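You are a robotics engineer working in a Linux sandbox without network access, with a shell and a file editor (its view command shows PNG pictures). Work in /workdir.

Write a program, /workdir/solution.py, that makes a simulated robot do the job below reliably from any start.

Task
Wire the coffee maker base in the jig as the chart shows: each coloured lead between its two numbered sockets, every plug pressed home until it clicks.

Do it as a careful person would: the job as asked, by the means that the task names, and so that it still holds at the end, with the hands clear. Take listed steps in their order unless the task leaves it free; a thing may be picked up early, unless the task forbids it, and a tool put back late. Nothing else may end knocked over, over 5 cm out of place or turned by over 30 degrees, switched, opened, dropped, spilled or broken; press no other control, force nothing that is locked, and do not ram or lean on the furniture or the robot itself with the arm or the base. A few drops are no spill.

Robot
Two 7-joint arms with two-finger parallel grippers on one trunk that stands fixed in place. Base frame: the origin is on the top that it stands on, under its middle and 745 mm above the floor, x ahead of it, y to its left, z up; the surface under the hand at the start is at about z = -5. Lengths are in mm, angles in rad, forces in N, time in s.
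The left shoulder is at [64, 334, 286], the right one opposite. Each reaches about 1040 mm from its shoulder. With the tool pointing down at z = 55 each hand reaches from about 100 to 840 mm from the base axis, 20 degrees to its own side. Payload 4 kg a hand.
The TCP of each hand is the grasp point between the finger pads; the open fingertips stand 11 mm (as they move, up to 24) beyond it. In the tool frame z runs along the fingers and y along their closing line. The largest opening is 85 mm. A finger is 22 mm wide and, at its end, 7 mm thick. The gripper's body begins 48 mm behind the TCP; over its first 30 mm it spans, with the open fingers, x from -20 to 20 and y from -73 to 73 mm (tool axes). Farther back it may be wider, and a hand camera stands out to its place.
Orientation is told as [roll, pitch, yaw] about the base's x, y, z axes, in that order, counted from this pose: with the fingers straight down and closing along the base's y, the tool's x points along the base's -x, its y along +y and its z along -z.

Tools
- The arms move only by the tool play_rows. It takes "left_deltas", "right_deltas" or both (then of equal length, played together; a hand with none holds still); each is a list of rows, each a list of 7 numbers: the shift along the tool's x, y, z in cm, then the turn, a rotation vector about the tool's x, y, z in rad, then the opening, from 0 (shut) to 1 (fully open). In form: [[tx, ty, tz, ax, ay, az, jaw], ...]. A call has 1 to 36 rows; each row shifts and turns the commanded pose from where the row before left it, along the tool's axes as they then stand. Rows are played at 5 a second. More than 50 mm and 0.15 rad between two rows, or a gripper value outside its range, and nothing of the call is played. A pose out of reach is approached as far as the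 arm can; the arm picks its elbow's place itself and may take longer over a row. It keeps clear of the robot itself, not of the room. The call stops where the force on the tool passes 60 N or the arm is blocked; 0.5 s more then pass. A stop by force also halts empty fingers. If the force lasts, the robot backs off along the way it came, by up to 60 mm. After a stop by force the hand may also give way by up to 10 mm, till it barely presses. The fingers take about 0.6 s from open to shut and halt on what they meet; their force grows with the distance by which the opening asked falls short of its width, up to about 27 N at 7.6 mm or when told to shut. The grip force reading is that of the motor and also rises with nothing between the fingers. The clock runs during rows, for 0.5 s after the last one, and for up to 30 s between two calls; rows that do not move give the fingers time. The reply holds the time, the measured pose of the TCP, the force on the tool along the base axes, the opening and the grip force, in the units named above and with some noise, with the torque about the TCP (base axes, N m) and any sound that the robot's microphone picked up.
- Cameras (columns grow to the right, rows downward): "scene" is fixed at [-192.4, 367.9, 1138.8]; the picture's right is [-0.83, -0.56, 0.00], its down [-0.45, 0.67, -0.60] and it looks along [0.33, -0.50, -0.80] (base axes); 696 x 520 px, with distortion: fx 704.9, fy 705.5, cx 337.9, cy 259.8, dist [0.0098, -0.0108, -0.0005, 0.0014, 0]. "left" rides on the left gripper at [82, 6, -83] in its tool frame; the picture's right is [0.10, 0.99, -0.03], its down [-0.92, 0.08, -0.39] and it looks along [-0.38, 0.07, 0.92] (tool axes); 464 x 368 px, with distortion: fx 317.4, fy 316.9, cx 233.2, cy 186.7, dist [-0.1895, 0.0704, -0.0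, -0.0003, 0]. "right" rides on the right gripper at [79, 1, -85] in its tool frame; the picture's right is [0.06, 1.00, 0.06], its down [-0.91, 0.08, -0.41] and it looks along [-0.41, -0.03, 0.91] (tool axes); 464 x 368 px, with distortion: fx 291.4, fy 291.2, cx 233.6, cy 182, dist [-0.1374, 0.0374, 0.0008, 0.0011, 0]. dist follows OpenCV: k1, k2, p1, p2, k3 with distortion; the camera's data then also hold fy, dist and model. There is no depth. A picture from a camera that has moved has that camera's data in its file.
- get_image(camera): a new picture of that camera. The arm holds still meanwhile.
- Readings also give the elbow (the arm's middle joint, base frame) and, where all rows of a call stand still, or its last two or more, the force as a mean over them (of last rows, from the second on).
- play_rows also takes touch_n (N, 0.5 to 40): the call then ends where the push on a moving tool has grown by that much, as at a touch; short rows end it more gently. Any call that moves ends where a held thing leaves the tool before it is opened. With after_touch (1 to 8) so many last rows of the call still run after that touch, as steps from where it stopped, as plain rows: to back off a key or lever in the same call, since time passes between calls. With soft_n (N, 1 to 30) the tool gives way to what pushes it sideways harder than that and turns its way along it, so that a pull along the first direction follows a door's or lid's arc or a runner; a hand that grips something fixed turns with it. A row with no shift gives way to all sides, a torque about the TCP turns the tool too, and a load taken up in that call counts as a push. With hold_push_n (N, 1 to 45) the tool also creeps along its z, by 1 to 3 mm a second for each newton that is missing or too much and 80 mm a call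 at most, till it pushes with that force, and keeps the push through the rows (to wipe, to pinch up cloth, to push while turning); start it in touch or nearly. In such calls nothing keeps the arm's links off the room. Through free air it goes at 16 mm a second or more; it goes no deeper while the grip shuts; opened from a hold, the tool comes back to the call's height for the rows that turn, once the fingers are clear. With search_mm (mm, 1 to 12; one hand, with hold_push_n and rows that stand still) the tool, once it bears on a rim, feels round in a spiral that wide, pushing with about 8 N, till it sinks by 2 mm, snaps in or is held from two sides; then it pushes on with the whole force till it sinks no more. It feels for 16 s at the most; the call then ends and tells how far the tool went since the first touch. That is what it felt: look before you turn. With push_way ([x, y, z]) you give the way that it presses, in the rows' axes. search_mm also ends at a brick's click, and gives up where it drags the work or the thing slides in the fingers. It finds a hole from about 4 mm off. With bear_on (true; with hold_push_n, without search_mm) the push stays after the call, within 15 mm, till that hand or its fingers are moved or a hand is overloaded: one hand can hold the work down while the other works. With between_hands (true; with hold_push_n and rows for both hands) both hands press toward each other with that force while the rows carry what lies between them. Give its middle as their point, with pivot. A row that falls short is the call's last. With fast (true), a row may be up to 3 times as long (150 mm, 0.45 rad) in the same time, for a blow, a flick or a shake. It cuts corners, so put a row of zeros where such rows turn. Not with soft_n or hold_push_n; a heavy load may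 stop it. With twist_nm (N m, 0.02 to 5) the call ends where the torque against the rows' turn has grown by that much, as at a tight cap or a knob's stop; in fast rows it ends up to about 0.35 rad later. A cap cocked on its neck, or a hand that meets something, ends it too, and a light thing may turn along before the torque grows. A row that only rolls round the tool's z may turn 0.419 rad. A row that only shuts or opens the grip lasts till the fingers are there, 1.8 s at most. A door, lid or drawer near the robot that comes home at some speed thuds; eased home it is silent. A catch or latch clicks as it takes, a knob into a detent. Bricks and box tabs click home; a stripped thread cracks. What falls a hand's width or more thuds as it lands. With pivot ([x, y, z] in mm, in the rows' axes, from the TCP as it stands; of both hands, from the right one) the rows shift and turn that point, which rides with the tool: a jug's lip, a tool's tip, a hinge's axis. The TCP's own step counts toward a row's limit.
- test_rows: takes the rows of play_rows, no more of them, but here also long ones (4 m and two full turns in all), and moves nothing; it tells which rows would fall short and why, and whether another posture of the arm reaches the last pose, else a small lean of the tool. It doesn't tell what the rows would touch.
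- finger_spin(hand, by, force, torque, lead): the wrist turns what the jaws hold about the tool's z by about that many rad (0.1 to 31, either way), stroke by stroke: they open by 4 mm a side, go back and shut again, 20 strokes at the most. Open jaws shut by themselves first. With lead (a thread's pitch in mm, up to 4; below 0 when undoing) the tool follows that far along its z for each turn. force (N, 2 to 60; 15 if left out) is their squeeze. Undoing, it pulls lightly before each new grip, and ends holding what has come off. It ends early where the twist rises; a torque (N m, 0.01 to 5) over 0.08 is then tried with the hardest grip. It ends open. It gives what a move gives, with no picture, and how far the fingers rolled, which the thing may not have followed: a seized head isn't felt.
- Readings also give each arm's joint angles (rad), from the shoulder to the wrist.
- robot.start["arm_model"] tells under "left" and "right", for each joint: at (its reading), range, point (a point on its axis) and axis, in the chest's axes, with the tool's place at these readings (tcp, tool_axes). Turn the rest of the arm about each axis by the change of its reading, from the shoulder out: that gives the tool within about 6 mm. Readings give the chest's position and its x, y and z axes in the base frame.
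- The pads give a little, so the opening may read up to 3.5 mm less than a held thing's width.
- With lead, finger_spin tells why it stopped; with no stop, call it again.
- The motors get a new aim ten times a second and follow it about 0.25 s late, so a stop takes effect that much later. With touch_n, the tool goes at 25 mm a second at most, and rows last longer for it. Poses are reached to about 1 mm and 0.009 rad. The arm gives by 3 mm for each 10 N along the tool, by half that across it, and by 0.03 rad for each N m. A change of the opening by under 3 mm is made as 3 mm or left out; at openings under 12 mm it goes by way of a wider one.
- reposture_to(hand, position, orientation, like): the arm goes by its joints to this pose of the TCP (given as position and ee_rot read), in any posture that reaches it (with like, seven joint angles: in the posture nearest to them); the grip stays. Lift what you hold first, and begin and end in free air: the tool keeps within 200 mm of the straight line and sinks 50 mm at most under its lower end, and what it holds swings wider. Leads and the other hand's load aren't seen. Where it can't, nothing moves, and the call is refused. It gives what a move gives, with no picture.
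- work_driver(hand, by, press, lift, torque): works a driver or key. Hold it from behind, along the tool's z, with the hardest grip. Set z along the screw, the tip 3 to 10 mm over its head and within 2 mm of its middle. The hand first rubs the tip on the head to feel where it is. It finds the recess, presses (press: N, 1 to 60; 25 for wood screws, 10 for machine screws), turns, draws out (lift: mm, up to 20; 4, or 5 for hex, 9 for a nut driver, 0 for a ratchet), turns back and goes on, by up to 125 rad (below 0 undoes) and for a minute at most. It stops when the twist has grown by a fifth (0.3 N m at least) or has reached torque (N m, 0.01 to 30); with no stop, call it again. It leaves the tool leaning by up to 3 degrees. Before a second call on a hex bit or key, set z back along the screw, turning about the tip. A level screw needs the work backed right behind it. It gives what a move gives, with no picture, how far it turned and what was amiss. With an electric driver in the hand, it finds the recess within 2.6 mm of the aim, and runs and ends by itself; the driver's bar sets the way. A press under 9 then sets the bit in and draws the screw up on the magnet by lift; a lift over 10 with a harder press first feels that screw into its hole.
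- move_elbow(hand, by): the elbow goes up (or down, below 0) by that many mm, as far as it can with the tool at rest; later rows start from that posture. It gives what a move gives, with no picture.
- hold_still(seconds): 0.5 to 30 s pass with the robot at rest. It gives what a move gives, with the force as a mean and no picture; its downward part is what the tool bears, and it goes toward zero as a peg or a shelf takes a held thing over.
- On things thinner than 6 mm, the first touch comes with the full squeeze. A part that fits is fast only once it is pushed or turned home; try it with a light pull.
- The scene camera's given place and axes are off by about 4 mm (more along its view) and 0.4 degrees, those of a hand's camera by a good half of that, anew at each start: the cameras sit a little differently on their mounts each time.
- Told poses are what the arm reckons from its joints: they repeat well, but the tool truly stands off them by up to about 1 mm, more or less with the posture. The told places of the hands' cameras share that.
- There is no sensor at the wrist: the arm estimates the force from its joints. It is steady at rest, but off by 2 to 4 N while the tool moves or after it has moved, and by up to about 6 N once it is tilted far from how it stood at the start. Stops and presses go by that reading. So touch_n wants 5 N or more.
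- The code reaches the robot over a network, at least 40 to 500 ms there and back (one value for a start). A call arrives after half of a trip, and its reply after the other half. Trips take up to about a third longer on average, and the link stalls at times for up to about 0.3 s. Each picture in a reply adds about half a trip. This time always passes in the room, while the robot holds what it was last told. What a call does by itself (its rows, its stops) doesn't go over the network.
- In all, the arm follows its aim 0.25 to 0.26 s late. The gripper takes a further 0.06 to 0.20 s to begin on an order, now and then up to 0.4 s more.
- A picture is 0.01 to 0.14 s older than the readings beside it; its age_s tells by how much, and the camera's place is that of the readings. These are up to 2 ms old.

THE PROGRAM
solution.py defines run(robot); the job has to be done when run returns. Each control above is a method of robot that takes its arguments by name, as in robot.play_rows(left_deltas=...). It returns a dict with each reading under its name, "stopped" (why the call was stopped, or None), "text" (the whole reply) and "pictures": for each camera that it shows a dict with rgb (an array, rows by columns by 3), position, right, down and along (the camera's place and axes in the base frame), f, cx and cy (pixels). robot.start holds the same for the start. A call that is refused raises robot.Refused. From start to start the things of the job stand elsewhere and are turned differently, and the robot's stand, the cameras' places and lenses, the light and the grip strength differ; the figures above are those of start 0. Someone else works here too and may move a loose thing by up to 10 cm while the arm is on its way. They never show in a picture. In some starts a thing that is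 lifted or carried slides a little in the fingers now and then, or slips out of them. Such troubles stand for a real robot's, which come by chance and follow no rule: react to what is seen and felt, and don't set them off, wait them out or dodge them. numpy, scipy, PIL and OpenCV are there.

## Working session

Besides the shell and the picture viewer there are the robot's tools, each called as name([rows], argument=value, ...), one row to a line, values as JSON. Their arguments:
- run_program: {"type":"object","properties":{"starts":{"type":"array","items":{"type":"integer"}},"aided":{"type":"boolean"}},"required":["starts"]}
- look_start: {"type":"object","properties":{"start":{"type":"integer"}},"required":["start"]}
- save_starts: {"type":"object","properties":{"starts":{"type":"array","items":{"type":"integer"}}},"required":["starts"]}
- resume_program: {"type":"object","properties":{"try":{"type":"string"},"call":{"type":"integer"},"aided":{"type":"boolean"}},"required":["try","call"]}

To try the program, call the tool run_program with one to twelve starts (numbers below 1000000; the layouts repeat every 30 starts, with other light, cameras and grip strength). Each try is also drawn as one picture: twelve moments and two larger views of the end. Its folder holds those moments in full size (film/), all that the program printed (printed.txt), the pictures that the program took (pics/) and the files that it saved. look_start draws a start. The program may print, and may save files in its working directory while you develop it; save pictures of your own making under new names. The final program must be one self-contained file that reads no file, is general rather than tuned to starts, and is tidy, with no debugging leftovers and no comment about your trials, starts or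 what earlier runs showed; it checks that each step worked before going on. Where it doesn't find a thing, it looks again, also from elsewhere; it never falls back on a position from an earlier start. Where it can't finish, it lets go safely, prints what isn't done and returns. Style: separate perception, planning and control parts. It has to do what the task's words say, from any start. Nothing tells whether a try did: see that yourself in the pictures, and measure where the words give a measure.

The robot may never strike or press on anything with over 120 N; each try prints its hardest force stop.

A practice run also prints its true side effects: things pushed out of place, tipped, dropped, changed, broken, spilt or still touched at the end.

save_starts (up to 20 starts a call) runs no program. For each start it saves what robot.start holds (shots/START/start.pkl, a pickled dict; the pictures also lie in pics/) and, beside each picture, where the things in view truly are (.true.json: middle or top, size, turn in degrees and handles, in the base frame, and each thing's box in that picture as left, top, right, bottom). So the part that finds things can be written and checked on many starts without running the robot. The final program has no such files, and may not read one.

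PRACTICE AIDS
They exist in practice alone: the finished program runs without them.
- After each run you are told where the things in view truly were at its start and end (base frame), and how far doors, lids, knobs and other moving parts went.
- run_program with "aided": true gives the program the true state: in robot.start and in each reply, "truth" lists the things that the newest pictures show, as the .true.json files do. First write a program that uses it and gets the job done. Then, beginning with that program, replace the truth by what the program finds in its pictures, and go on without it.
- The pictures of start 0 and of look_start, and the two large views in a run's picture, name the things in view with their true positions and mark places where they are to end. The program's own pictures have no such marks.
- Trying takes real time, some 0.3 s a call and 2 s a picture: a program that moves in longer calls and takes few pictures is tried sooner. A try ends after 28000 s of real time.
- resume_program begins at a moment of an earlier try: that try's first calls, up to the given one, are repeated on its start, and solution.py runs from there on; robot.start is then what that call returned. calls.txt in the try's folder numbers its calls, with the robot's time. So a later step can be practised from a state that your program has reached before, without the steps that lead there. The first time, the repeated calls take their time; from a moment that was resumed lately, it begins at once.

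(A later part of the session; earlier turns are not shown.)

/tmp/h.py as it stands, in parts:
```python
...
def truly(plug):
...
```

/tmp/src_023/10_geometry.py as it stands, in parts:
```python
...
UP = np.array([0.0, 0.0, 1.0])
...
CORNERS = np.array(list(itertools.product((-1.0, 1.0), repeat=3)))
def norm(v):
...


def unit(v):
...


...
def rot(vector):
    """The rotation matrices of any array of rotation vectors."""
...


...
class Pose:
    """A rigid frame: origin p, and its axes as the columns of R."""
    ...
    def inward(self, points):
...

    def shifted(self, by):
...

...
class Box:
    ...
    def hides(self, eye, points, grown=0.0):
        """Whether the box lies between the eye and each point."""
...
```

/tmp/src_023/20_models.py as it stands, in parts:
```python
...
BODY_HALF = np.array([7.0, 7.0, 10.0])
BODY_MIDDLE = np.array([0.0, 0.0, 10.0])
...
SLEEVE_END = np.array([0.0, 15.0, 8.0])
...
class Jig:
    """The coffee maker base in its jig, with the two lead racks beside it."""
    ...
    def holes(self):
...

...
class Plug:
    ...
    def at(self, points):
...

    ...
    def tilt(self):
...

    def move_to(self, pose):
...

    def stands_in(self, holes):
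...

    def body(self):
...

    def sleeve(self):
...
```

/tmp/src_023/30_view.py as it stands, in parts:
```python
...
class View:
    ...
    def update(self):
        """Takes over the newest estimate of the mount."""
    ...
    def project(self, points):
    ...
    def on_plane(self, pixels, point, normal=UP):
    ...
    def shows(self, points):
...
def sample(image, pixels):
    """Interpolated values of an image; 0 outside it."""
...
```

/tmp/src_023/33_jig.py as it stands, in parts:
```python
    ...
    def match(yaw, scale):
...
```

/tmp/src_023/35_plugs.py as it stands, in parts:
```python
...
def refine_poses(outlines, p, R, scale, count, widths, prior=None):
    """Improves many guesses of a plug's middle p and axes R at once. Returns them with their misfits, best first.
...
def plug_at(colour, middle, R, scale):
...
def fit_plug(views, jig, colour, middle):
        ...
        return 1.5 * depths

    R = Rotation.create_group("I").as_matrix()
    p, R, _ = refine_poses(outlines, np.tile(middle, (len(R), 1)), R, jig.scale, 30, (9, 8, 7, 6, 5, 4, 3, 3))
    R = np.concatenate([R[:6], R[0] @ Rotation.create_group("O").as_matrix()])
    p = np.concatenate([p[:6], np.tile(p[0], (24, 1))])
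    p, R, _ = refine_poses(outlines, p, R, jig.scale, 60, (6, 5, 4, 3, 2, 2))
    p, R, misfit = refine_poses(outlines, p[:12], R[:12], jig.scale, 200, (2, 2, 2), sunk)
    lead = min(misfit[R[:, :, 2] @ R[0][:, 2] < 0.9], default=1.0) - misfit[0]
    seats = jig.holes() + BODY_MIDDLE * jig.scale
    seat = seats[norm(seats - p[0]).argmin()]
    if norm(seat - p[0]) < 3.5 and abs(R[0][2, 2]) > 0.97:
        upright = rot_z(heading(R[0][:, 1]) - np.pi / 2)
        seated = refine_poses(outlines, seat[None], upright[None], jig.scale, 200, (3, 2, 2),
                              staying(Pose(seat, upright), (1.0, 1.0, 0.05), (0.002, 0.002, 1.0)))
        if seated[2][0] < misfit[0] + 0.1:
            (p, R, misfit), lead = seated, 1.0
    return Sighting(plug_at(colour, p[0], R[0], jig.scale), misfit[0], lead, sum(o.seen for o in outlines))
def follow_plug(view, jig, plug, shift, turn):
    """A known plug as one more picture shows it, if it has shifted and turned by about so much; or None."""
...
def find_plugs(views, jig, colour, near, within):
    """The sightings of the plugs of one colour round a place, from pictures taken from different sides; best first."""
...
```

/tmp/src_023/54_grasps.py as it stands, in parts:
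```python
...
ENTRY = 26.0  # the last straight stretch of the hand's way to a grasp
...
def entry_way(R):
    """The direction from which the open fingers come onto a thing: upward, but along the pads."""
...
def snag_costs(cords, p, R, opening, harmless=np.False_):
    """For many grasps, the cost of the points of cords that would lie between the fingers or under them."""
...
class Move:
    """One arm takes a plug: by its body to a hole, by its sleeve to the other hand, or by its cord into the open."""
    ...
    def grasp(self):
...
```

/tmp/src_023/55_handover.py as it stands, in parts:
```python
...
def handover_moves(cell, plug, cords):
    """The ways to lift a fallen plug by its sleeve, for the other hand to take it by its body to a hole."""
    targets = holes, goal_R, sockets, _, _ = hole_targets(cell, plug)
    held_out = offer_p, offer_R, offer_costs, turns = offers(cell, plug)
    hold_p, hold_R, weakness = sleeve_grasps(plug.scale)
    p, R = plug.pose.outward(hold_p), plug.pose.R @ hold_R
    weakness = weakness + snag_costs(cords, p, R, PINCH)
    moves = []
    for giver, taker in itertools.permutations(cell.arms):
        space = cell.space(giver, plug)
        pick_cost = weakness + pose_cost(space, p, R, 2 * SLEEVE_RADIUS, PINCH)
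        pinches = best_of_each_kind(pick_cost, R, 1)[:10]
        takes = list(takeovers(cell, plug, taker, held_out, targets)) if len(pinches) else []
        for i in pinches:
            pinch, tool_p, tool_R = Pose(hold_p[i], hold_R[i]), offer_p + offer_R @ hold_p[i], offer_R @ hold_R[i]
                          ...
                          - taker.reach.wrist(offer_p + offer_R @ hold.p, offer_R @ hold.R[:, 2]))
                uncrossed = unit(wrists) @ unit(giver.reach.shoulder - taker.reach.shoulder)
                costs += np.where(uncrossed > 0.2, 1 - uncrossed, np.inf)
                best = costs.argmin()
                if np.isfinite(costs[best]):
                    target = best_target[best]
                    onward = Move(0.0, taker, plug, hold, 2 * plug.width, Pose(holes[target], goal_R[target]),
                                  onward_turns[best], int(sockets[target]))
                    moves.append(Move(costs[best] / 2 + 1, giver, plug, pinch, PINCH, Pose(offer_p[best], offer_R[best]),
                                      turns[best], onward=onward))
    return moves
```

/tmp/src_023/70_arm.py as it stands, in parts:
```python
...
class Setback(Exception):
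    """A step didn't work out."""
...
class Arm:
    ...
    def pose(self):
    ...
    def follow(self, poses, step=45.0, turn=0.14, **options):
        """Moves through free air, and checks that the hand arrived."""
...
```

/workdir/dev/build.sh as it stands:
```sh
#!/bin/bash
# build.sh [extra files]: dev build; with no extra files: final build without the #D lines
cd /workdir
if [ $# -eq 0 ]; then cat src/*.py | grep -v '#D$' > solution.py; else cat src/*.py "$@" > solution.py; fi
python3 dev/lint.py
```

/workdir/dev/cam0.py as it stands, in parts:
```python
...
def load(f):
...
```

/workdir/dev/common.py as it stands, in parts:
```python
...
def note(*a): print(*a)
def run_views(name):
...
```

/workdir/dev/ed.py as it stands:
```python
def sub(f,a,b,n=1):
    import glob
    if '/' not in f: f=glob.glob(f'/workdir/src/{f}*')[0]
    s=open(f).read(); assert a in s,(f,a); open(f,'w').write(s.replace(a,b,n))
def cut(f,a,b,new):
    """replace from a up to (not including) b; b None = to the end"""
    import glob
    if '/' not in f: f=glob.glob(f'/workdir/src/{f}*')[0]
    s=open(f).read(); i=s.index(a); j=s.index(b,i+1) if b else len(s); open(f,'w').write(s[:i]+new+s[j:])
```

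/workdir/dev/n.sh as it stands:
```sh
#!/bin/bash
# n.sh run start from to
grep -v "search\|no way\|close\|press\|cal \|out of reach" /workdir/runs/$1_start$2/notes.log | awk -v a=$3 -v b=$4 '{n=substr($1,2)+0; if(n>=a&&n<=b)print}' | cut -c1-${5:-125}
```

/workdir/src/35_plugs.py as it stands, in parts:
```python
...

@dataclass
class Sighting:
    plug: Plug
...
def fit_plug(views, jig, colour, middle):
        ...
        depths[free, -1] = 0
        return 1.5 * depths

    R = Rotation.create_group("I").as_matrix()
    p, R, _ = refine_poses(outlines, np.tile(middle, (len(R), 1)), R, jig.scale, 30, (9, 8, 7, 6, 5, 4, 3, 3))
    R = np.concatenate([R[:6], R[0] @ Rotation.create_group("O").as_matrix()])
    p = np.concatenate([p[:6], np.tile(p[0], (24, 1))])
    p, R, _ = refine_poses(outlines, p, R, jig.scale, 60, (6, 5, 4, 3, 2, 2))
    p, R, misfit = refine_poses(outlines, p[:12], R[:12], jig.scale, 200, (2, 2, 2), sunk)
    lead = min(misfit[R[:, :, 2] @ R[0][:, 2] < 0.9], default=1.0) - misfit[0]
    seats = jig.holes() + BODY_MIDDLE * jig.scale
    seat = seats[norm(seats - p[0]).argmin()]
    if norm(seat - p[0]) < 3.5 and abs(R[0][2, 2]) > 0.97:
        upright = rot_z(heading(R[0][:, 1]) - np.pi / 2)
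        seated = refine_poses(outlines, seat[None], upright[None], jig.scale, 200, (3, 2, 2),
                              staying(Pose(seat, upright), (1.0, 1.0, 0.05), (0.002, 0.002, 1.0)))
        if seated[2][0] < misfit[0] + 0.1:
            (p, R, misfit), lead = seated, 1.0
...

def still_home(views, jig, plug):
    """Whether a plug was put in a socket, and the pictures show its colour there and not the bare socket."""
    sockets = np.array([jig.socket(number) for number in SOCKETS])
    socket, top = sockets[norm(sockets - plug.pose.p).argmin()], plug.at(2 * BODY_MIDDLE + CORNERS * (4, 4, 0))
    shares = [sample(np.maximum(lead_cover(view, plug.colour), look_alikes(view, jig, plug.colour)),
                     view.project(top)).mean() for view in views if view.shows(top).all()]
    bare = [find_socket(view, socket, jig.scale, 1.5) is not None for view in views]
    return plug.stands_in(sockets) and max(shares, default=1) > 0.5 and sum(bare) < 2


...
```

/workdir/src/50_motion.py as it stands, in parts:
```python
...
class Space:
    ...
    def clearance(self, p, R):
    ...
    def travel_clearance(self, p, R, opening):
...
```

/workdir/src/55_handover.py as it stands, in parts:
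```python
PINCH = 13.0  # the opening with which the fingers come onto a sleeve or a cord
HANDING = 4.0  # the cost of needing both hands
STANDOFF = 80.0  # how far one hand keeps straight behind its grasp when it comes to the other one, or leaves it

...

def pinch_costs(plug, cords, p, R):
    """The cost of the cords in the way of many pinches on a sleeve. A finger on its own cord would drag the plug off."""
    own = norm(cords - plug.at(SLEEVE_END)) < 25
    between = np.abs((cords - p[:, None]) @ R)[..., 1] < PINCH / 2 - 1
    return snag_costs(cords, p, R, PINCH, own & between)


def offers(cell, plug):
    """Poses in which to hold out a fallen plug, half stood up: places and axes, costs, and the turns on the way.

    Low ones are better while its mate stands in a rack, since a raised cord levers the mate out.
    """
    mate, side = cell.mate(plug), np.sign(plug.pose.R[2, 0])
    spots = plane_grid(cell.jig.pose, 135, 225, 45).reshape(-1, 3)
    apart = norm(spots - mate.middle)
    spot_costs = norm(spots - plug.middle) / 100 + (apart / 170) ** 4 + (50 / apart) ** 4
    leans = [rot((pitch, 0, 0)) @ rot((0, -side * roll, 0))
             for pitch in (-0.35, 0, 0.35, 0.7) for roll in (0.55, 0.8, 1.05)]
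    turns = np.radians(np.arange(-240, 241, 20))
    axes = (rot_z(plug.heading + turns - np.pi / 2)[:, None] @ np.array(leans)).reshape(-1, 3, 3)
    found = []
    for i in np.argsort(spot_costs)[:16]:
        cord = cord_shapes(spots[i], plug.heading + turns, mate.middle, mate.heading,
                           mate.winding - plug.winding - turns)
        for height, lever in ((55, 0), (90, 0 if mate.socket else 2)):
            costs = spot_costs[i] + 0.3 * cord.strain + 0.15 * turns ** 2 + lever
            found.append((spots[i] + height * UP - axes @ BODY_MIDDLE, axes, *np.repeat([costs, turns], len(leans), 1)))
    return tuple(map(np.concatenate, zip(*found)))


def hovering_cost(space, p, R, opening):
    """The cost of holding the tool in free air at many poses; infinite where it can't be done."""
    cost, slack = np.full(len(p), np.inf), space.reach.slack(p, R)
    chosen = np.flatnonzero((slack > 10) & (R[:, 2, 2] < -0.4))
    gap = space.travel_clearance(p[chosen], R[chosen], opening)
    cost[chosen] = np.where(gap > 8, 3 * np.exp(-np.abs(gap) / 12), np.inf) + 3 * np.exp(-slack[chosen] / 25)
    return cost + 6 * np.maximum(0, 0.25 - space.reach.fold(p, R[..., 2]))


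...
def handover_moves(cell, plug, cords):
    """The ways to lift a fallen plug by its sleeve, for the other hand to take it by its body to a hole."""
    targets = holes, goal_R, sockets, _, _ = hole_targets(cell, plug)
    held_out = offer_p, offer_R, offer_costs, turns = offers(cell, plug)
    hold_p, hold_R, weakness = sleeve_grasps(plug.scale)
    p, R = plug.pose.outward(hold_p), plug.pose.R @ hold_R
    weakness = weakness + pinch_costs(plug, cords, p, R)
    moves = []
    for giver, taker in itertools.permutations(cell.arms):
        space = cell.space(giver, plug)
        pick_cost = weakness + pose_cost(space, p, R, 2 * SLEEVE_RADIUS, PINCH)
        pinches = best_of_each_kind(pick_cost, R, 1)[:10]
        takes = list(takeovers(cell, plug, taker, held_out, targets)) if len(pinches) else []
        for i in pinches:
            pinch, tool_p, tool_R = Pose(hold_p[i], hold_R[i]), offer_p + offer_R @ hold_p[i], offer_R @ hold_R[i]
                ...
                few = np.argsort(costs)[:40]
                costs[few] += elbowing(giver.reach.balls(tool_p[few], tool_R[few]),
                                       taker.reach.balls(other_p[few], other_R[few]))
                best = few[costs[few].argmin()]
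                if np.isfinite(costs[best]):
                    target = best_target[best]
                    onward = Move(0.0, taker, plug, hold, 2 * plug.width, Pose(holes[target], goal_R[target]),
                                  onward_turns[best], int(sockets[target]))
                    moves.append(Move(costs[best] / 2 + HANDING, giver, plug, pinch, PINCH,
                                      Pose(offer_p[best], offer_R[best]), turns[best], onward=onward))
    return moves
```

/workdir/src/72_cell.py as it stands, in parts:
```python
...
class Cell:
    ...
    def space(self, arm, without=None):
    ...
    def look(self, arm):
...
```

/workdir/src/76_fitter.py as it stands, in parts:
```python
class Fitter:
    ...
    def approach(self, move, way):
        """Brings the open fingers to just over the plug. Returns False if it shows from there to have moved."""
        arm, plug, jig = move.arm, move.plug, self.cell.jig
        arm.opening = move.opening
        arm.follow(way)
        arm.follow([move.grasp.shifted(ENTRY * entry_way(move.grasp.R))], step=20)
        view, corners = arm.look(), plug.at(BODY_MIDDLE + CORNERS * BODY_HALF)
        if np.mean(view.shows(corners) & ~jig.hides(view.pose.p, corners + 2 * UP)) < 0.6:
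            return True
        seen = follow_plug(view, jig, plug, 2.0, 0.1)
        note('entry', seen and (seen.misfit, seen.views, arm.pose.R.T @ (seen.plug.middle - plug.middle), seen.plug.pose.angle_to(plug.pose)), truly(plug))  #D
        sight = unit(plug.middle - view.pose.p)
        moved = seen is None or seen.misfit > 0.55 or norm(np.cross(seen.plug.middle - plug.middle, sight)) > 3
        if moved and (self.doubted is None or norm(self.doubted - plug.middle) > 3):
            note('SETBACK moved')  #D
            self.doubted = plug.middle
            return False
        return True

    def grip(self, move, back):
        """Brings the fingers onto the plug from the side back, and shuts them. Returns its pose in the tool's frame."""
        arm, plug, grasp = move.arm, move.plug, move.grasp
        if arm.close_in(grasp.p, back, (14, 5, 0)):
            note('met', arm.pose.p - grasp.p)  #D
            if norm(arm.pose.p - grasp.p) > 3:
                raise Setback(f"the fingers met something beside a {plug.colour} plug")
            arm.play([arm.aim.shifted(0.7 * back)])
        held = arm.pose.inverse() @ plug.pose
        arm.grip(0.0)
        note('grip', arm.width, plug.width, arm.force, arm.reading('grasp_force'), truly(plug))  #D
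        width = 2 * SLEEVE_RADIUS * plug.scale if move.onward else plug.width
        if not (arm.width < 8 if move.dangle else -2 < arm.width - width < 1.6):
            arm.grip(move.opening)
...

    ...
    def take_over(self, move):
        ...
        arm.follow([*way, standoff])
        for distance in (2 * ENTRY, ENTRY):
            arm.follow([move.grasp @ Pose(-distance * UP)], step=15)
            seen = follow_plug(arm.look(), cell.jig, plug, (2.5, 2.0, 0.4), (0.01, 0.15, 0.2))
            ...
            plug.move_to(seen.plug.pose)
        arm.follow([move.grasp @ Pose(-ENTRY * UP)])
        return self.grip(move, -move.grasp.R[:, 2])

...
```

```bash
cd /workdir && cp /tmp/src_023/50_motion.py /tmp/src_023/55_handover.py src/ && python3 - <<'E'
exec(open('dev/ed.py').read())
sub('55','''def offers(cell, plug):''','''def pinch_costs(plug, cords, p, R):
    """The cost of the cords in the way of many pinches on a sleeve. A finger on its own cord would drag it away."""
    own = norm(cords - plug.at(SLEEVE_END)) < 25
    between = np.abs((cords - p[:, None]) @ R)[..., 1] < PINCH / 2 - 1
    return snag_costs(cords, p, R, PINCH, own & between)


def offers(cell, plug):''')
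sub('55','weakness + snag_costs(cords, p, R, PINCH)','weakness + pinch_costs(plug, cords, p, R)')
sub('55','''                    moves.append(Move(costs[best] / 2 + 1, giver, plug, pinch, PINCH, Pose(offer_p[best], offer_R[best]),
                                      turns[best], onward=onward))''','''                    moves.append(Move(costs[best] / 2 + HANDING, giver, plug, pinch, PINCH,
                                      Pose(offer_p[best], offer_R[best]), turns[best], onward=onward))''')
sub('55','''STANDOFF = 80.0''','''HANDING = 4.0  # the cost of needing both hands
STANDOFF = 80.0''')
sub('55','''def hovering_cost(space, p, R, opening):
    """The cost of holding the tool in free air at many poses; infinite where it can't be done."""''','''def hovering_cost(space, p, R, opening):
    """The cost of holding the tool in free air at many poses, and of stepping back; infinite where it can't be done."""''')
sub('55','''    gap = space.travel_clearance(p[chosen], R[chosen], opening)
''','''    gap = np.minimum(space.travel_clearance(p[chosen], R[chosen], opening),
                     space.clearance(p[chosen] - STANDOFF * R[chosen, :, 2], R[chosen]))
''')
E
OMP_NUM_THREADS=1 python3 dev/t46.py  024_start131 624 blue 024_start131 796 blue 024_start149 245 blue 023_start120 238 brown 023_start129 240 red 023_start130 292 red & OMP_NUM_THREADS=1 python3 dev/t46.py 024_start131 718 blue 024_start121 625 blue 024_start121 517 green 023_start137 245 blue 023_start144 260 blue 023_start132 257 brown > /tmp/o2; wait; cat /tmp/o2
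```

```text
024_start131 624 sleeve z 0.97 150 8.9
   8.6 l x89>0 h69 x t8/41 turn140 at[ 87. 142.  83.] then 0.0 r x89>6 h45 x t91/0 turn-24 | clr 88 28 15 44 snag 0.6
   8.7 r x89>0 h-51 x t18/50 turn20 at[ 51. 181.  82.] then 0.0 l x89>6 h-15 x t91/0 turn36 | clr 24 25 4 44 snag 0.0
024_start131 796 sleeve z 1.0 109 7.9
   8.5 l x82>0 h-165 x t10/40 turn-160 at[ 39. 186.  85.] then 0.0 r x82>6 h-30 x t91/0 turn135 | clr 29 23 43 44 snag 0.0
   8.5 l x82>0 h-165 x t10/42 turn-160 at[ 39. 186.  85.] then 0.0 r x82>6 h-30 x t91/0 turn135 | clr 29 23 43 44 snag 0.0
024_start149 245 sleeve z -0.01 104 8.8
   9.2 r x-108>0 h-160 x t11/60 turn-60 at[ -4. 129.  83.] then 0.0 l x-108>6 h150 x t89/0 turn-50 | clr 39 10 40 44 snag 0.0
   9.3 r x-108>0 h-180 x t1/57 turn-80 at[-50. 128.  85.] then 0.0 l x-108>6 h150 x t89/0 turn-30 | clr 24 4 40 44 snag 0.0
023_start120 238 sleeve z 0.02 145 10.1
   9.2 r x-48>0 h-178 x t2/57 turn-80 at[ -4. 128.  85.] then 0.0 l x-48>1 h150 x t89/0 turn-32 | clr 23 3 40 44 snag 0.0
   9.5 r x-48>0 h-178 x t2/57 turn-80 at[ -4. 128.  85.] then 0.0 l x-48>0 h-180 x t89/0 turn-2 | clr 21 4 40 44 snag 0.0
023_start129 240 sleeve z 0.0 77 6.5
   11.2 r x-52>0 h145 x t29/62 turn-100 at[  39. -142.   85.] then 0.0 l x-52>4 h-135 x t91/0 turn80 | clr 19 20 43 44 snag 0.0
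   11.2 r x-52>0 h145 x t31/60 turn-100 at[  41. -142.   85.] then 0.0 l x-52>4 h-135 x t91/0 turn80 | clr 26 23 42 44 snag 0.0
023_start130 292 sleeve z 1.0 98 6.3
   9.0 r x59>0 h9 x t19/47 turn40 at[   6. -185.   83.] then 0.0 l x59>4 h-15 x t92/0 turn-24 | clr 30 27 4 44 snag 0.0
   9.0 r x59>0 h9 x t30/41 turn40 at[  51. -185.   83.] then 0.0 l x59>4 h-15 x t92/0 turn-24 | clr 61 27 4 44 snag 0.0
024_start131 718 sleeve z 1.0 90 7.7
   8.7 l x81>0 h-179 x t10/40 turn-140 at[ 86. 142.  85.] then 0.0 r x81>6 h-30 x t90/0 turn149 | clr 29 28 43 44 snag 0.0
   9.0 l x81>0 h-179 x t10/41 turn-140 at[ 86. 142.  85.] then 0.0 r x81>6 h-30 x t90/0 turn149 | clr 29 26 43 44 snag 0.0
024_start121 625 sleeve z 1.0 4 5.9
   17.3 r x47>0 h-75 x t11/60 turn-40 at[ 42. 128.  83.] then 0.0 l x47>0 h150 x t89/0 turnNone | clr 9 21 40 44 snag 3.7
   18.0 r x47>0 h-75 x t11/60 turn-40 at[-3. 38. 83.] then 0.0 l x47>0 h150 x t89/0 turnNone | clr 69 21 40 44 snag 3.7
024_start121 517 sleeve z 1.0 80 6.7
   9.2 r x70>0 h-50 x t12/51 turn140 at[ 98. -46.  83.] then 0.0 l x70>7 h-15 x t93/0 turn35 | clr 26 15 5 44 snag 0.1
   9.2 r x70>0 h-50 x t12/53 turn140 at[ 98. -46.  83.] then 0.0 l x70>7 h-15 x t93/0 turn35 | clr 27 15 5 44 snag 0.4
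023_start137 245 sleeve z 0.11 144 12.2
   8.0 l x119>0 h179 x t4/44 turn0.0 at[ 89. 187.  83.] then 0.0 r x119>6 h75 x t89/0 turn-104 | clr 69 8 22 44 snag 0.0
   8.5 l x119>0 h179 x t4/49 turn0.0 at[ 41. 188.  85.] then 0.0 r x119>6 h75 x t89/0 turn-104 | clr 69 8 18 44 snag 0.0
023_start144 260 sleeve z -0.01 92 10.2
   9.2 r x120>0 h-167 x t10/57 turn-20 at[ 89. 174.  82.] then 0.0 l x120>6 h60 x t90/0 turn-133 | clr 40 10 42 44 snag 0.0
   9.2 r x120>0 h-167 x t1/61 turn-20 at[ 44. 174.  82.] then 0.0 l x120>6 h60 x t90/0 turn-133 | clr 51 4 40 44 snag 0.0
023_start132 257 sleeve z 0.16 145 9.9
   10.4 l x-48>0 h59 x t17/14 turn140 at[ -6. 141.  85.] then 0.0 r x-48>1 h105 x t88/0 turn46 | clr 29 7 43 44 snag 0.0
   10.5 l x-48>0 h59 x t11/28 turn140 at[-6. 51. 85.] then 0.0 r x-48>1 h105 x t88/0 turn46 | clr 30 15 43 44 snag 0.0
```

```bash
cd /workdir && python3 - <<'E'
exec(open('dev/ed.py').read())
sub('35','''def still_home(''','''def plug_drift(view, jig, plug):
    """The level way that a plug shows to have slid from its place; none if it is hidden, endless if it has gone."""
    corners = plug.at(BODY_MIDDLE + CORNERS * BODY_HALF)
    if np.mean(view.shows(corners) & ~jig.hides(view.pose.p, corners + 2 * UP)) < 0.6:
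        return np.zeros(3)
    seen = follow_plug(view, jig, plug, 2.0, 0.1)
    if seen is None or seen.misfit > 0.55:
        return np.full(3, np.inf)
    return view.on_plane(view.project(seen.plug.middle), plug.middle) - plug.middle


def still_home(''')
cut('76','''        """Brings the open fingers to just over the plug.''','''    def grip(self''','''        """Brings the open fingers to just over the plug, and after it if it creeps. Returns False if it has gone."""
        arm, plug, jig = move.arm, move.plug, self.cell.jig
        standing = plug.stands_in(jig.holes())
        arm.opening = move.opening
        arm.follow(way)
        for distance in (ENTRY,) if standing else (2 * ENTRY, ENTRY):
            arm.follow([move.grasp.shifted(distance * entry_way(move.grasp.R))], step=20)
            drift = plug_drift(arm.look(), jig, plug)
            note('entry', drift, truly(plug))  #D
            if norm(drift) > (3.5 if standing else 12):
                if self.doubted is None or norm(self.doubted - plug.middle) > 3:
                    note('SETBACK moved')  #D
                    self.doubted = plug.middle
                    return False
            elif norm(drift) > 1.5 and not standing:
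                plug.move_to(plug.pose.shifted(drift))
        return True

''')
E
cat > dev/t47.py <<'E'
exec(open('/workdir/dev/common.py').read())
for name in sys.argv[1:]:
    L=open(f'/workdir/runs/{name}/notes.log').read().split('\n'); V=None; c=None
    for l in L:
        if ' MOVE ' in l: c=l.split()[2]
        m=re.match(r'#(\d+) entry.*tilt(\d+)/',l)
        if m and int(m[2])>20:
            if V is None: V,jig=run_views(name)
            n=int(m[1]); views=[V[k] for k in sorted(V) if k<n][-4:]; v=V[n]
            t=min([t for t in v.truth if t['name']==c+' plug'],key=lambda t:norm(v.tool.p-t['centre']))
            S=find_plugs(views,jig,c,np.array(t['centre']),25)
            if not S: continue
            p=S[0].plug; e=(p.at((0,4,5))-t['centre'])[:2]; d=plug_drift(v,jig,p)[:2]
            print(name,n,c,'before %.1f drift %.1f after %.1f'%(norm(e),norm(d),norm(e+d)),flush=True)
E
export OMP_NUM_THREADS=1; python3 dev/t47.py $(ls runs | grep ^023) 024_start122 024_start145 > /tmp/o1 & python3 dev/t47.py 024_start121 024_start131 024_start147 024_start149 > /tmp/o2; wait; cat /tmp/o1 /tmp/o2 | sort -k7 -n | awk '{print $1,$2,$3,$5,$7,$9}' | tail -32; cat /tmp/o1 /tmp/o2 | wc -l
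```

```text
024_start149 291 blue 1.0 0.1 0.9
023_start126 302 red 1.1 0.2 1.0
023_start127 285 green 0.7 0.2 0.7
023_start137 249 blue 0.2 0.2 0.1
023_start139 252 red 0.7 0.2 0.6
024_start121 297 blue 0.5 0.2 0.7
024_start121 521 green 0.8 0.2 0.7
024_start131 628 blue 0.3 0.2 0.5
024_start131 722 blue 0.7 0.2 0.9
023_start137 301 blue 0.8 0.3 0.6
024_start122 131 red 0.8 0.3 0.7
024_start145 190 red 0.5 0.3 0.2
024_start147 158 red 1.4 0.3 1.6
023_start120 242 brown 0.6 0.4 0.6
023_start132 261 brown 0.5 0.4 0.1
023_start139 327 red 0.6 0.5 0.8
023_start144 264 blue 0.5 0.5 0.3
024_start121 256 blue 0.6 0.5 0.4
024_start122 293 red 0.2 0.5 0.7
024_start131 685 blue 1.5 0.5 1.4
023_start125 274 green 0.4 0.6 0.3
024_start131 750 blue 9.1 0.6 8.6
024_start131 800 blue 1.1 0.6 0.5
024_start149 249 blue 0.5 0.6 1.0
024_start121 725 blue 1.0 1.3 1.3
024_start131 246 blue 2.3 1.7 0.7
024_start121 494 green 2.9 2.4 0.6
024_start121 629 blue 1.6 2.4 0.8
024_start131 583 blue 3.9 3.7 0.8
023_start137 281 blue 5.0 4.5 0.5
024_start121 409 blue 4.0 5.0 1.1
024_start121 474 green 5.2 5.6 0.7
33
```

```bash
cd /workdir && g(){ dev/n.sh 024 $1 $2 $3 170 | grep -v -E "close|search" | cut -c1-170; echo; }; g 122 190 217; g 131 745 773; g 121 649 675; g 131 420 490; grep -h measure runs/02[34]*/notes.log | grep -v "tilt[0-9]/" | awk '{print $6}' | sort -n | tr '\n' ' '
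```

```text
#192 measure left 4 0.20 0.16 3.88 err[0.07 0.41 -0.18] yaw-0 tilt25/23
#193 MOVE red 12.4 l x-68>0 h149 x t4/43 turn-40 at[5.4 -42.5 82.0] then 0.0 r x-68>0 h165 x t60/40 turn16
#200 grip 6.30 14.54 [-1.2 -1.3 0.7] [67.9] err[0.08 0.42 -0.19] yaw1 tilt25/22
#208 offered (0.07 1.00 [-0.03 -1.03 -0.03] err[1.05 -0.37 1.09] yaw-2 tilt34/35) err[0.05 -0.28 0.52] yaw3 tilt37/35
#210 offered None err[1.05 -0.37 1.09] yaw-2 tilt34/35
#217 SETBACK a red plug isn't held out as it should be

#747 MOVE blue 7.2 r x84>0 h-56 x t12/65 turn140 at[133.2 127.6 83.5] then 0.0 l x84>6 h45 x t98/0 turn-259
#750 entry (0.32 0.76 [0.81 0.13 -0.23] 0.01) err[-8.9 2.0 2.1] yaw-179 tilt98/90
#754 grip 6.50 14.65 [-1.5 -0.7 1.2] [61.1] err[-8.9 3.0 1.1] yaw-176 tilt98/90
#763 offered (0.53 0.98 [0.5 -1.5 0.0] err[-2.8 -6.5 -6.7] yaw177 tilt52/135) err[-1.6 -7.4 -6.0] yaw-173 tilt49/135
#765 offered (0.58 0.98 [0.30 -0.47 0.03] err[-3.2 -6.2 -6.8] yaw171 tilt53/135) err[-2.8 -6.5 -6.7] yaw176 tilt52/135
#773 SETBACK a blue plug isn't held out as it should be

#650 measure left 5 0.48 0.04 3.79 err[-0.02 0.11 0.31] yaw-1 tilt88/90
#651 MOVE blue 10.7 l x48>0 h-167 x t8/43 turn220 at[38.8 50.8 84.7] then 0.0 r x48>6 h135 x t88/0 turn-58
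#654 entry (0.31 1.00 [-0.59 0.03 0.92] 0.06) err[-0.03 0.11 0.32] yaw-1 tilt88/90
#658 grip 6.30 14.21 [-2.4 1.3 -0.1] [41.7] err[-0.03 -0.89 0.32] yaw-7 tilt88/88
#667 offered (0.60 0.92 [-0.64 -0.14 0.21] err[-0.69 -0.28 0.06] yaw2 tilt53/53) err[-0.87 -0.12 0.11] yaw-6 tilt58/53
#675 SETBACK a blue plug isn't held out as it should be

#420 measure left 4 0.25 0.15 3.84 err[-0.55 -0.67 0.81] yaw-12 tilt90/90
#421 MOVE blue 9.2 l x-106>0 h57 x t10/60 turn40 at[-3.1 187.9 84.7] then 0.0 r x-106>6 h150 x t91/0 turn93
#424 entry (0.11 0.91 [0.09 0.22 -0.29] 0.02) err[-0.3 -0.1 1.3] yaw-1 tilt91/90
#428 grip 6.50 14.65 [-0.90 -0.50 -0.20] [61.0] err[0.73 -0.10 0.25] yaw-3 tilt91/91
#436 offered (0.20 1.00 [-0.1 -2.2 0.1] err[-0.09 -0.61 -0.33] yaw-0 tilt57/58) err[0.89 0.84 1.01] yaw-0 tilt58/58
#438 offered (0.35 1.00 [0.21 -0.21 0.15] err[0.10 -0.84 -0.52] yaw-1 tilt57/58) err[-0.09 -0.61 -0.33] yaw-0 tilt57/58
#443 grip 15.00 14.65 [-0.30 -0.70 -0.40] [61.6] err[0.10 -0.84 -0.52] yaw-1 tilt57/58
#452 aim None [0.14 -0.27 0.00] err[1.4 -0.7 0.8] yaw-0 tilt0/2
#456 probe [0.00 0.00 -0.64] [1.0 -0.3 -8.2] [-0.9 -0.8 2.1] err[0.77 -0.41 0.17] yaw-1 tilt0/2
#458 in err[-0.4 0.0 -2.0] yaw-1 tilt0/2
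#472 measure right 4 0.27 0.18 3.86 err[-0.54 -1.00 0.68] yaw8 tilt92/90
#487 measure right 5 0.41 0.10 4.00 err[-0.13 0.05 0.90] yaw-0 tilt2/2
#488 MOVE blue 19.6 r x37>2 h-30 x t2/0 turn179 spot[150.0 250.0]

didn't 0.01 0.01 0.01 0.02 0.02 0.02 0.03 0.03 0.03 0.04 0.04 0.04 0.04 0.04 0.04 0.05 0.05 0.05 0.05 0.07 0.07 0.07 0.07 0.08 0.08 0.08 0.09 0.09 0.09 0.10 0.10 0.11 0.11 0.12 0.12 0.13 0.13 0.14 0.14 0.14 0.15 0.15 0.15 0.15 0.15 0.16 0.16 0.16 0.16 0.16 0.16 0.16 0.17 0.17 0.17 0.17 0.17 0.17 0.18 0.18 0.18 0.18 0.18 0.18 0.18 0.18 0.18 0.19 0.19 0.20 0.25 
```

```bash
cd /workdir && cat dev/t44.py; cat > dev/t48.py <<'E'
exec(open('/workdir/dev/common.py').read())
out=[]
for name in sys.argv[2:]:
    try: L=open(f'/workdir/runs/{name}/notes.log').read().split('\n')
    except: continue
    V=None
    for l in L:
        m=re.match(r'#(\d+) measure \w+ (\d).*tilt(\d+)/(\d+)',l)
        if m and int(m[4])>20:
            if V is None: V,jig=run_views(name)
            n=int(m[1]); views=[V[k] for k in sorted(V) if k<=n][-min(4,int(m[2])):]; v=V[n]
            T=[t for t in v.truth if 'plug' in t['name'] and t['tilt']==int(m[4])]
            t=min(T,key=lambda t:sum(norm(u.project(np.array(t['centre']))-u.centre) for u in views))
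            for u in views: u.covers={}; u.update()
            out.append((name,n,t,views,jig.state))
pickle.dump(out,open(sys.argv[1],'wb')); print(len(out))
E
export OMP_NUM_THREADS=1; python3 dev/t48.py /tmp/ly1.pkl $(ls runs | grep -E '^02[03]') & python3 dev/t48.py /tmp/ly2.pkl $(ls runs | grep -E '^02[124]'); wait
```

```text
exec(open('/workdir/dev/common.py').read())
least=C=sys.argv[1]
M=[];Ent=[];spots=0;cp=[]
for d in sorted(glob.glob('/workdir/runs/02[01]_*')):
    name=d.split('/')[-1]; V,jig=run_views(name); L=open(d+'/notes.log').read().splitlines()
    for i,l in enumerate(L):
        w=l.split()
        if w[1]=='MOVE' and w[2]==C:
            m=[x for x in L[:i] if ' measure ' in x][-1].split(); n=int(m[0][1:]); views=[V[k] for k in sorted(V) if k<=n][-min(4,int(m[3])):]
            T=[t for t in views[-1].truth if t['name']==C+' plug' and t['centre'][2]<jig.bench+30]
            t=min(T,key=lambda t:norm(views[-1].project(np.array(t['centre']))-(232,160))); c=np.array(t['centre'])
            S=find_plugs(views,jig,C,c,20); spots+=sum(len(plug_spots(v,jig,C)) for v in views)
            if not S: M.append((1,9,0)); continue
            if S[0].misfit>.33: print(name,n,round(S[0].misfit,2),end="; ")
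            M.append((S[0].misfit,norm(S[0].plug.at((0,4,5))-c),S[0].sure))
            e=[k for k in sorted(V) if k>int(w[0][1:])][0]
            if norm(V[e].tool.p-c)<70 and S[0].plug.tilt<.2:
                s=follow_plug(V[e],jig,S[0].plug,2.,.1); Ent.append(s.misfit if s else 2)
M=np.array(M,float); print(least,len(M),'misfit',np.percentile(M[:,0],(50,90,100)),'err',np.percentile(M[:,1],(50,90,100)),'sure',M[:,2].mean(),'spots',spots,'entry',np.sort(Ent)[[len(Ent)//2,-4,-3,-2,-1]])
82
67
```

```bash
cd /workdir && python3 - <<'E'
exec(open('dev/ed.py').read())
sub('35','''@dataclass
class Sighting:''','''def pin_shows(views, jig, plug):
    """How clearly the pictures show a streak where a plug's pin should be, from 0 to 1."""
    line, streaks = plug.at(np.outer(np.linspace(-8, -2.5, 8), UP)), []
    for view in views:
        eye = view.pose.p
        seen = view.shows(line) & ~jig.hides(eye, line + UP) & ~plug.body().hides(eye, line, 1.0)
        if seen.sum() > 3:
            across = np.outer(np.arange(-4, 4.1, 0.5), unit(np.cross(plug.pose.R[:, 2], line[0] - eye)))
            profile = np.median(sample(view.rgb, view.project(line[seen, None] + across)).mean(-1), 0)
            inner, flanks = profile[3:-3], profile[[0, -1]]
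            streaks.append(max(0, inner.max() - flanks.max()) + max(0, flanks.min() - inner.min()))
    return np.sum(np.tanh(np.divide(streaks, 25))) / (len(streaks) + 0.5)


@dataclass
class Sighting:''')
E
cat > dev/t49.py <<'E'
exec(open('/workdir/dev/common.py').read())
import os
D=pickle.load(open(sys.argv[1],'rb')); f=sys.argv[1]+'.fit'
if not os.path.exists(f):
    pickle.dump([(find_plugs(views,Jig(st),t['name'].split()[0],np.array(t['centre']),20)+[None])[0] for name,n,t,views,st in D],open(f,'wb'))
for (name,n,t,views,st),s in zip(D,pickle.load(open(f,'rb'))):
    jig=Jig(st)
    if s is None: print(name,n,'none'); continue
    p=s.plug; q=plug_at(p.colour,p.middle,p.pose.R@rot((0,np.pi,0)),p.scale)
    print(name,n,'err %.1f %.1f misfit %.2f lead %.2f pin %.2f %.2f sz %.1f'%(norm(p.at((0,4,5))-t['centre']),norm(q.at((0,4,5))-t['centre']),s.misfit,s.lead,pin_shows(views,jig,p),pin_shows(views,jig,q),p.pose.R[2,1]))
E
export OMP_NUM_THREADS=1; python3 dev/t49.py /tmp/ly1.pkl > /tmp/o1 & python3 dev/t49.py /tmp/ly2.pkl > /tmp/o2; wait; cat /tmp/o1 /tmp/o2 | awk '$3=="none" || $4>2.5 || $9<0.06 || $11-$12<0.15'
```

```text
020_start66 322 err 0.7 9.5 misfit 0.14 lead 0.05 pin 0.77 0.02 sz 1.0
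020_start68 382 err 1.0 9.3 misfit 0.23 lead 0.04 pin 0.65 0.02 sz -0.7
020_start77 207 err 0.4 9.9 misfit 0.30 lead 0.14 pin 0.22 0.11 sz 0.0
020_start77 630 err 1.1 9.8 misfit 0.45 lead 0.03 pin 0.88 0.00 sz -0.3
023_start130 292 err 0.3 9.2 misfit 0.25 lead 0.01 pin 0.72 0.01 sz 1.0
023_start137 297 err 1.0 10.4 misfit 0.31 lead 0.05 pin 0.66 0.13 sz 1.0
023_start139 322 err 0.6 9.9 misfit 0.18 lead 0.05 pin 0.79 0.00 sz 1.0
021_start110 290 err 0.7 10.0 misfit 0.16 lead 0.13 pin 0.00 0.02 sz -0.3
021_start114 368 err 0.8 8.7 misfit 0.24 lead 0.04 pin 0.84 0.18 sz 1.0
021_start114 398 err 0.8 8.9 misfit 0.26 lead 0.05 pin 0.86 0.06 sz 1.0
022_start125 107 err 1.0 9.8 misfit 0.23 lead 0.04 pin 0.78 0.00 sz 1.0
022_start125 145 err 0.9 10.0 misfit 0.32 lead 0.05 pin 0.50 0.40 sz 1.0
022_start125 199 err 1.4 10.0 misfit 0.58 lead 0.02 pin 0.56 0.00 sz 1.0
024_start121 468 err 0.7 10.0 misfit 0.44 lead 0.05 pin 0.86 0.00 sz 1.0
024_start121 490 err 0.9 10.2 misfit 0.42 lead 0.04 pin 0.88 0.00 sz 1.0
024_start121 517 err 1.1 9.5 misfit 0.42 lead 0.04 pin 0.84 0.13 sz 1.0
024_start121 555 err 0.7 10.2 misfit 0.50 lead 0.03 pin 0.72 0.32 sz 1.0
024_start121 625 err 0.8 9.5 misfit 0.40 lead 0.05 pin 0.80 0.59 sz 1.0
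024_start121 650 err 0.3 10.2 misfit 0.48 lead 0.04 pin 0.75 0.31 sz 1.0
024_start122 127 err 0.9 10.4 misfit 0.17 lead 0.10 pin 0.00 0.21 sz -0.1
024_start122 192 err 0.4 10.2 misfit 0.20 lead 0.16 pin 0.00 0.03 sz 0.3
024_start122 289 err 0.2 10.4 misfit 0.15 lead 0.13 pin 0.00 0.12 sz 0.5
024_start131 230 err 0.8 10.4 misfit 0.17 lead 0.03 pin 0.44 0.03 sz 1.0
024_start131 269 err 1.3 10.6 misfit 0.35 lead 0.01 pin 0.59 0.05 sz 1.0
024_start131 408 err 1.2 10.8 misfit 0.35 lead 0.02 pin 0.55 0.02 sz 1.0
024_start131 579 err 1.2 9.8 misfit 0.23 lead 0.04 pin 0.80 0.07 sz 1.0
024_start131 599 err 1.0 10.2 misfit 0.22 lead 0.03 pin 0.73 0.06 sz 1.0
024_start131 624 err 0.4 10.1 misfit 0.19 lead 0.04 pin 0.65 0.11 sz 1.0
024_start131 679 err 0.7 10.0 misfit 0.24 lead 0.04 pin 0.85 0.06 sz 0.9
024_start131 718 err 1.2 9.8 misfit 0.20 lead 0.03 pin 0.78 0.16 sz 1.0
024_start131 744 err 9.4 1.6 misfit 0.40 lead 0.07 pin 0.09 0.67 sz 1.0
024_start131 794 err 1.5 10.4 misfit 0.33 lead 0.01 pin 0.29 0.13 sz 1.0
024_start142 232 err 0.8 9.9 misfit 0.25 lead 0.14 pin 0.00 0.23 sz 0.4
024_start146 96 err 0.6 9.5 misfit 0.15 lead 0.06 pin 0.00 0.25 sz -0.5
024_start147 154 err 1.5 9.8 misfit 0.18 lead 0.16 pin 0.38 0.26 sz -0.0
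024_start148 258 err 1.5 9.6 misfit 0.25 lead 0.10 pin 0.00 0.30 sz 0.4
024_start148 320 err 1.4 8.7 misfit 0.32 lead 0.02 pin 0.85 0.04 sz 1.0
```

```bash
cd /workdir && grep -c "def pin_shows" src/35_plugs.py && python3 - <<'E'
exec(open('dev/ed.py').read())
sub('35','''    lead = min(misfit[R[:, :, 2] @ R[0][:, 2] < 0.9], default=1.0) - misfit[0]
''','''    rank = misfit - [0.2 * pin_shows(views, jig, plug_at(colour, *pose, jig.scale)) ** 2 for pose in zip(p, R)]
    p, R, misfit, rank = (part[np.argsort(rank)] for part in (p, R, misfit, rank))
    lead = np.min(rank[R[:, :, 2] @ R[0][:, 2] < 0.9] - rank[0], initial=0.9)
''')
cut('76','''        for distance in (2 * ENTRY, ENTRY):
            arm.follow([move.grasp @ Pose''','''        arm.follow([move.grasp @ Pose(-ENTRY''','''        misses = 0
        for distance in (2 * ENTRY, ENTRY):
            arm.follow([move.grasp @ Pose(-distance * UP)], step=15)
            seen = follow_plug(arm.look(), cell.jig, plug, (2.5, 2.0, 0.4), (0.01, 0.15, 0.2))
            note('offered', seen and (seen.misfit, seen.views, plug.pose.inward(seen.plug.pose.p), truly(seen.plug)), truly(plug))  #D
            if seen is not None and seen.misfit < 0.65:
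                plug.move_to(seen.plug.pose)
            else:
                misses += 1
        if misses == 2:
            raise Setback(f"a {plug.colour} plug isn't held out as it should be")
''')
E
rm /tmp/ly?.pkl.fit; export OMP_NUM_THREADS=1; python3 dev/t49.py /tmp/ly1.pkl > /tmp/o1 & python3 dev/t49.py /tmp/ly2.pkl > /tmp/o2; wait; cat /tmp/o1 /tmp/o2 | awk '$3=="none" || $4>1.9 || $9<0.06'; cat /tmp/o1 /tmp/o2 | wc -l
```

```text
1
024_start131 744 err 9.4 1.6 misfit 0.40 lead 0.05 pin 0.09 0.67 sz 1.0
024_start131 794 err 1.5 10.4 misfit 0.33 lead 0.03 pin 0.29 0.13 sz 1.0
024_start146 96 err 0.6 9.5 misfit 0.15 lead 0.05 pin 0.00 0.25 sz -0.5
149
```

```bash
cd /workdir && python3 - <<'E'
exec(open('dev/ed.py').read())
sub('35','[0.2 * pin_shows','[0.35 * pin_shows')
E
rm /tmp/ly?.pkl.fit; export OMP_NUM_THREADS=1; python3 dev/t49.py /tmp/ly1.pkl > /tmp/o1 & python3 dev/t49.py /tmp/ly2.pkl > /tmp/o2; wait; cat /tmp/o1 /tmp/o2 | awk '$3=="none" || $4>1.9 || $9<0.06'; cat /tmp/o1 /tmp/o2 | wc -l; dev/build.sh dev/hooks.py
```

```text
024_start131 744 err 9.4 1.6 misfit 0.40 lead 0.04 pin 0.09 0.67 sz 1.0
024_start131 794 err 1.5 10.4 misfit 0.33 lead 0.04 pin 0.29 0.13 sz 1.0
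024_start146 96 err 0.6 9.5 misfit 0.15 lead 0.04 pin 0.00 0.25 sz -0.5
149
```

```bash
cd /workdir && cat > /tmp/t.py <<'E'
exec(open('/workdir/dev/common.py').read())
name,n,t,views,st=[d for d in pickle.load(open('/tmp/ly2.pkl','rb')) if d[1]==744][0]
for v in views: print([x['centre'] for x in v.truth if x['name']=='blue plug' and x['tilt']>20])
_p=pin_shows
def pin_shows(views,jig,plug):
    r=_p(views,jig,plug); print(plug.pose.R[:,2],plug.pose.R[:,1],round(r,2),round(norm(plug.at((0,4,5))-t['centre']),1)); return r
s=find_plugs(views,Jig(st),'blue',np.array(t['centre']),20)
E
OMP_NUM_THREADS=1 python3 /tmp/t.py
```

```text
[[371.0, 65.0, 8.0]]
[[371.0, 65.0, 8.0]]
[[371.0, 65.0, 8.0]]
[[371.0, 65.0, 8.0]]
[ 0.95 -0.29 -0.14] [ 0.13 -0.05  0.99] 0.09 9.4
[ 0.94 -0.29 -0.2 ] [ 0.15 -0.19  0.97] 0.24 9.4
[ 0.94 -0.3  -0.15] [-0.13  0.1  -0.99] 0.17 11.8
[-0.67  0.3  -0.68] [-0.71  0.04  0.71] 0.28 6.6
[-0.67  0.3  -0.68] [-0.71  0.04  0.71] 0.28 6.6
[-0.67  0.3  -0.68] [-0.71  0.03  0.71] 0.28 6.6
[-0.67  0.3  -0.68] [-0.71  0.03  0.71] 0.28 6.6
[ 0.88 -0.24 -0.41] [ 0.35 -0.25  0.9 ] 0.26 8.5
[ 0.87 -0.25 -0.42] [-0.4   0.1  -0.91] 0.15 11.4
[ 0.71 -0.31  0.63] [ 0.64 -0.08 -0.76] 0.11 10.0
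[ 0.74 -0.32  0.59] [-0.61  0.05  0.79] 0.11 11.3
[-0.83  0.24  0.51] [-0.49  0.15 -0.86] 0.52 7.6
```

```bash
cd /workdir && python3 - <<'E'
exec(open('dev/ed.py').read())
sub('35','[0.35 * pin_shows','[0.25 * pin_shows')
sub('35','''    p, R, misfit = refine_poses(outlines, p[:12], R[:12], jig.scale, 200, (2, 2, 2), sunk)
''','''    p, R = np.r_[p[:10], p[:2]], np.r_[R[:10], R[:2] @ rot((0, np.pi, 0))]
    p, R, misfit = refine_poses(outlines, p, R, jig.scale, 200, (2, 2, 2), sunk)
''')
E
rm /tmp/ly?.pkl.fit; export OMP_NUM_THREADS=1; python3 dev/t49.py /tmp/ly1.pkl > /tmp/o1 & python3 dev/t49.py /tmp/ly2.pkl > /tmp/o2; wait; cat /tmp/o1 /tmp/o2 | awk '$3=="none" || $4>1.9 || $9<0.06'; cat /tmp/o1 /tmp/o2 | wc -l; dev/build.sh dev/hooks.py
```

```text
024_start131 794 err 1.5 10.4 misfit 0.33 lead 0.03 pin 0.29 0.13 sz 1.0
024_start146 96 err 0.6 9.5 misfit 0.15 lead 0.05 pin 0.00 0.25 sz -0.5
149
```

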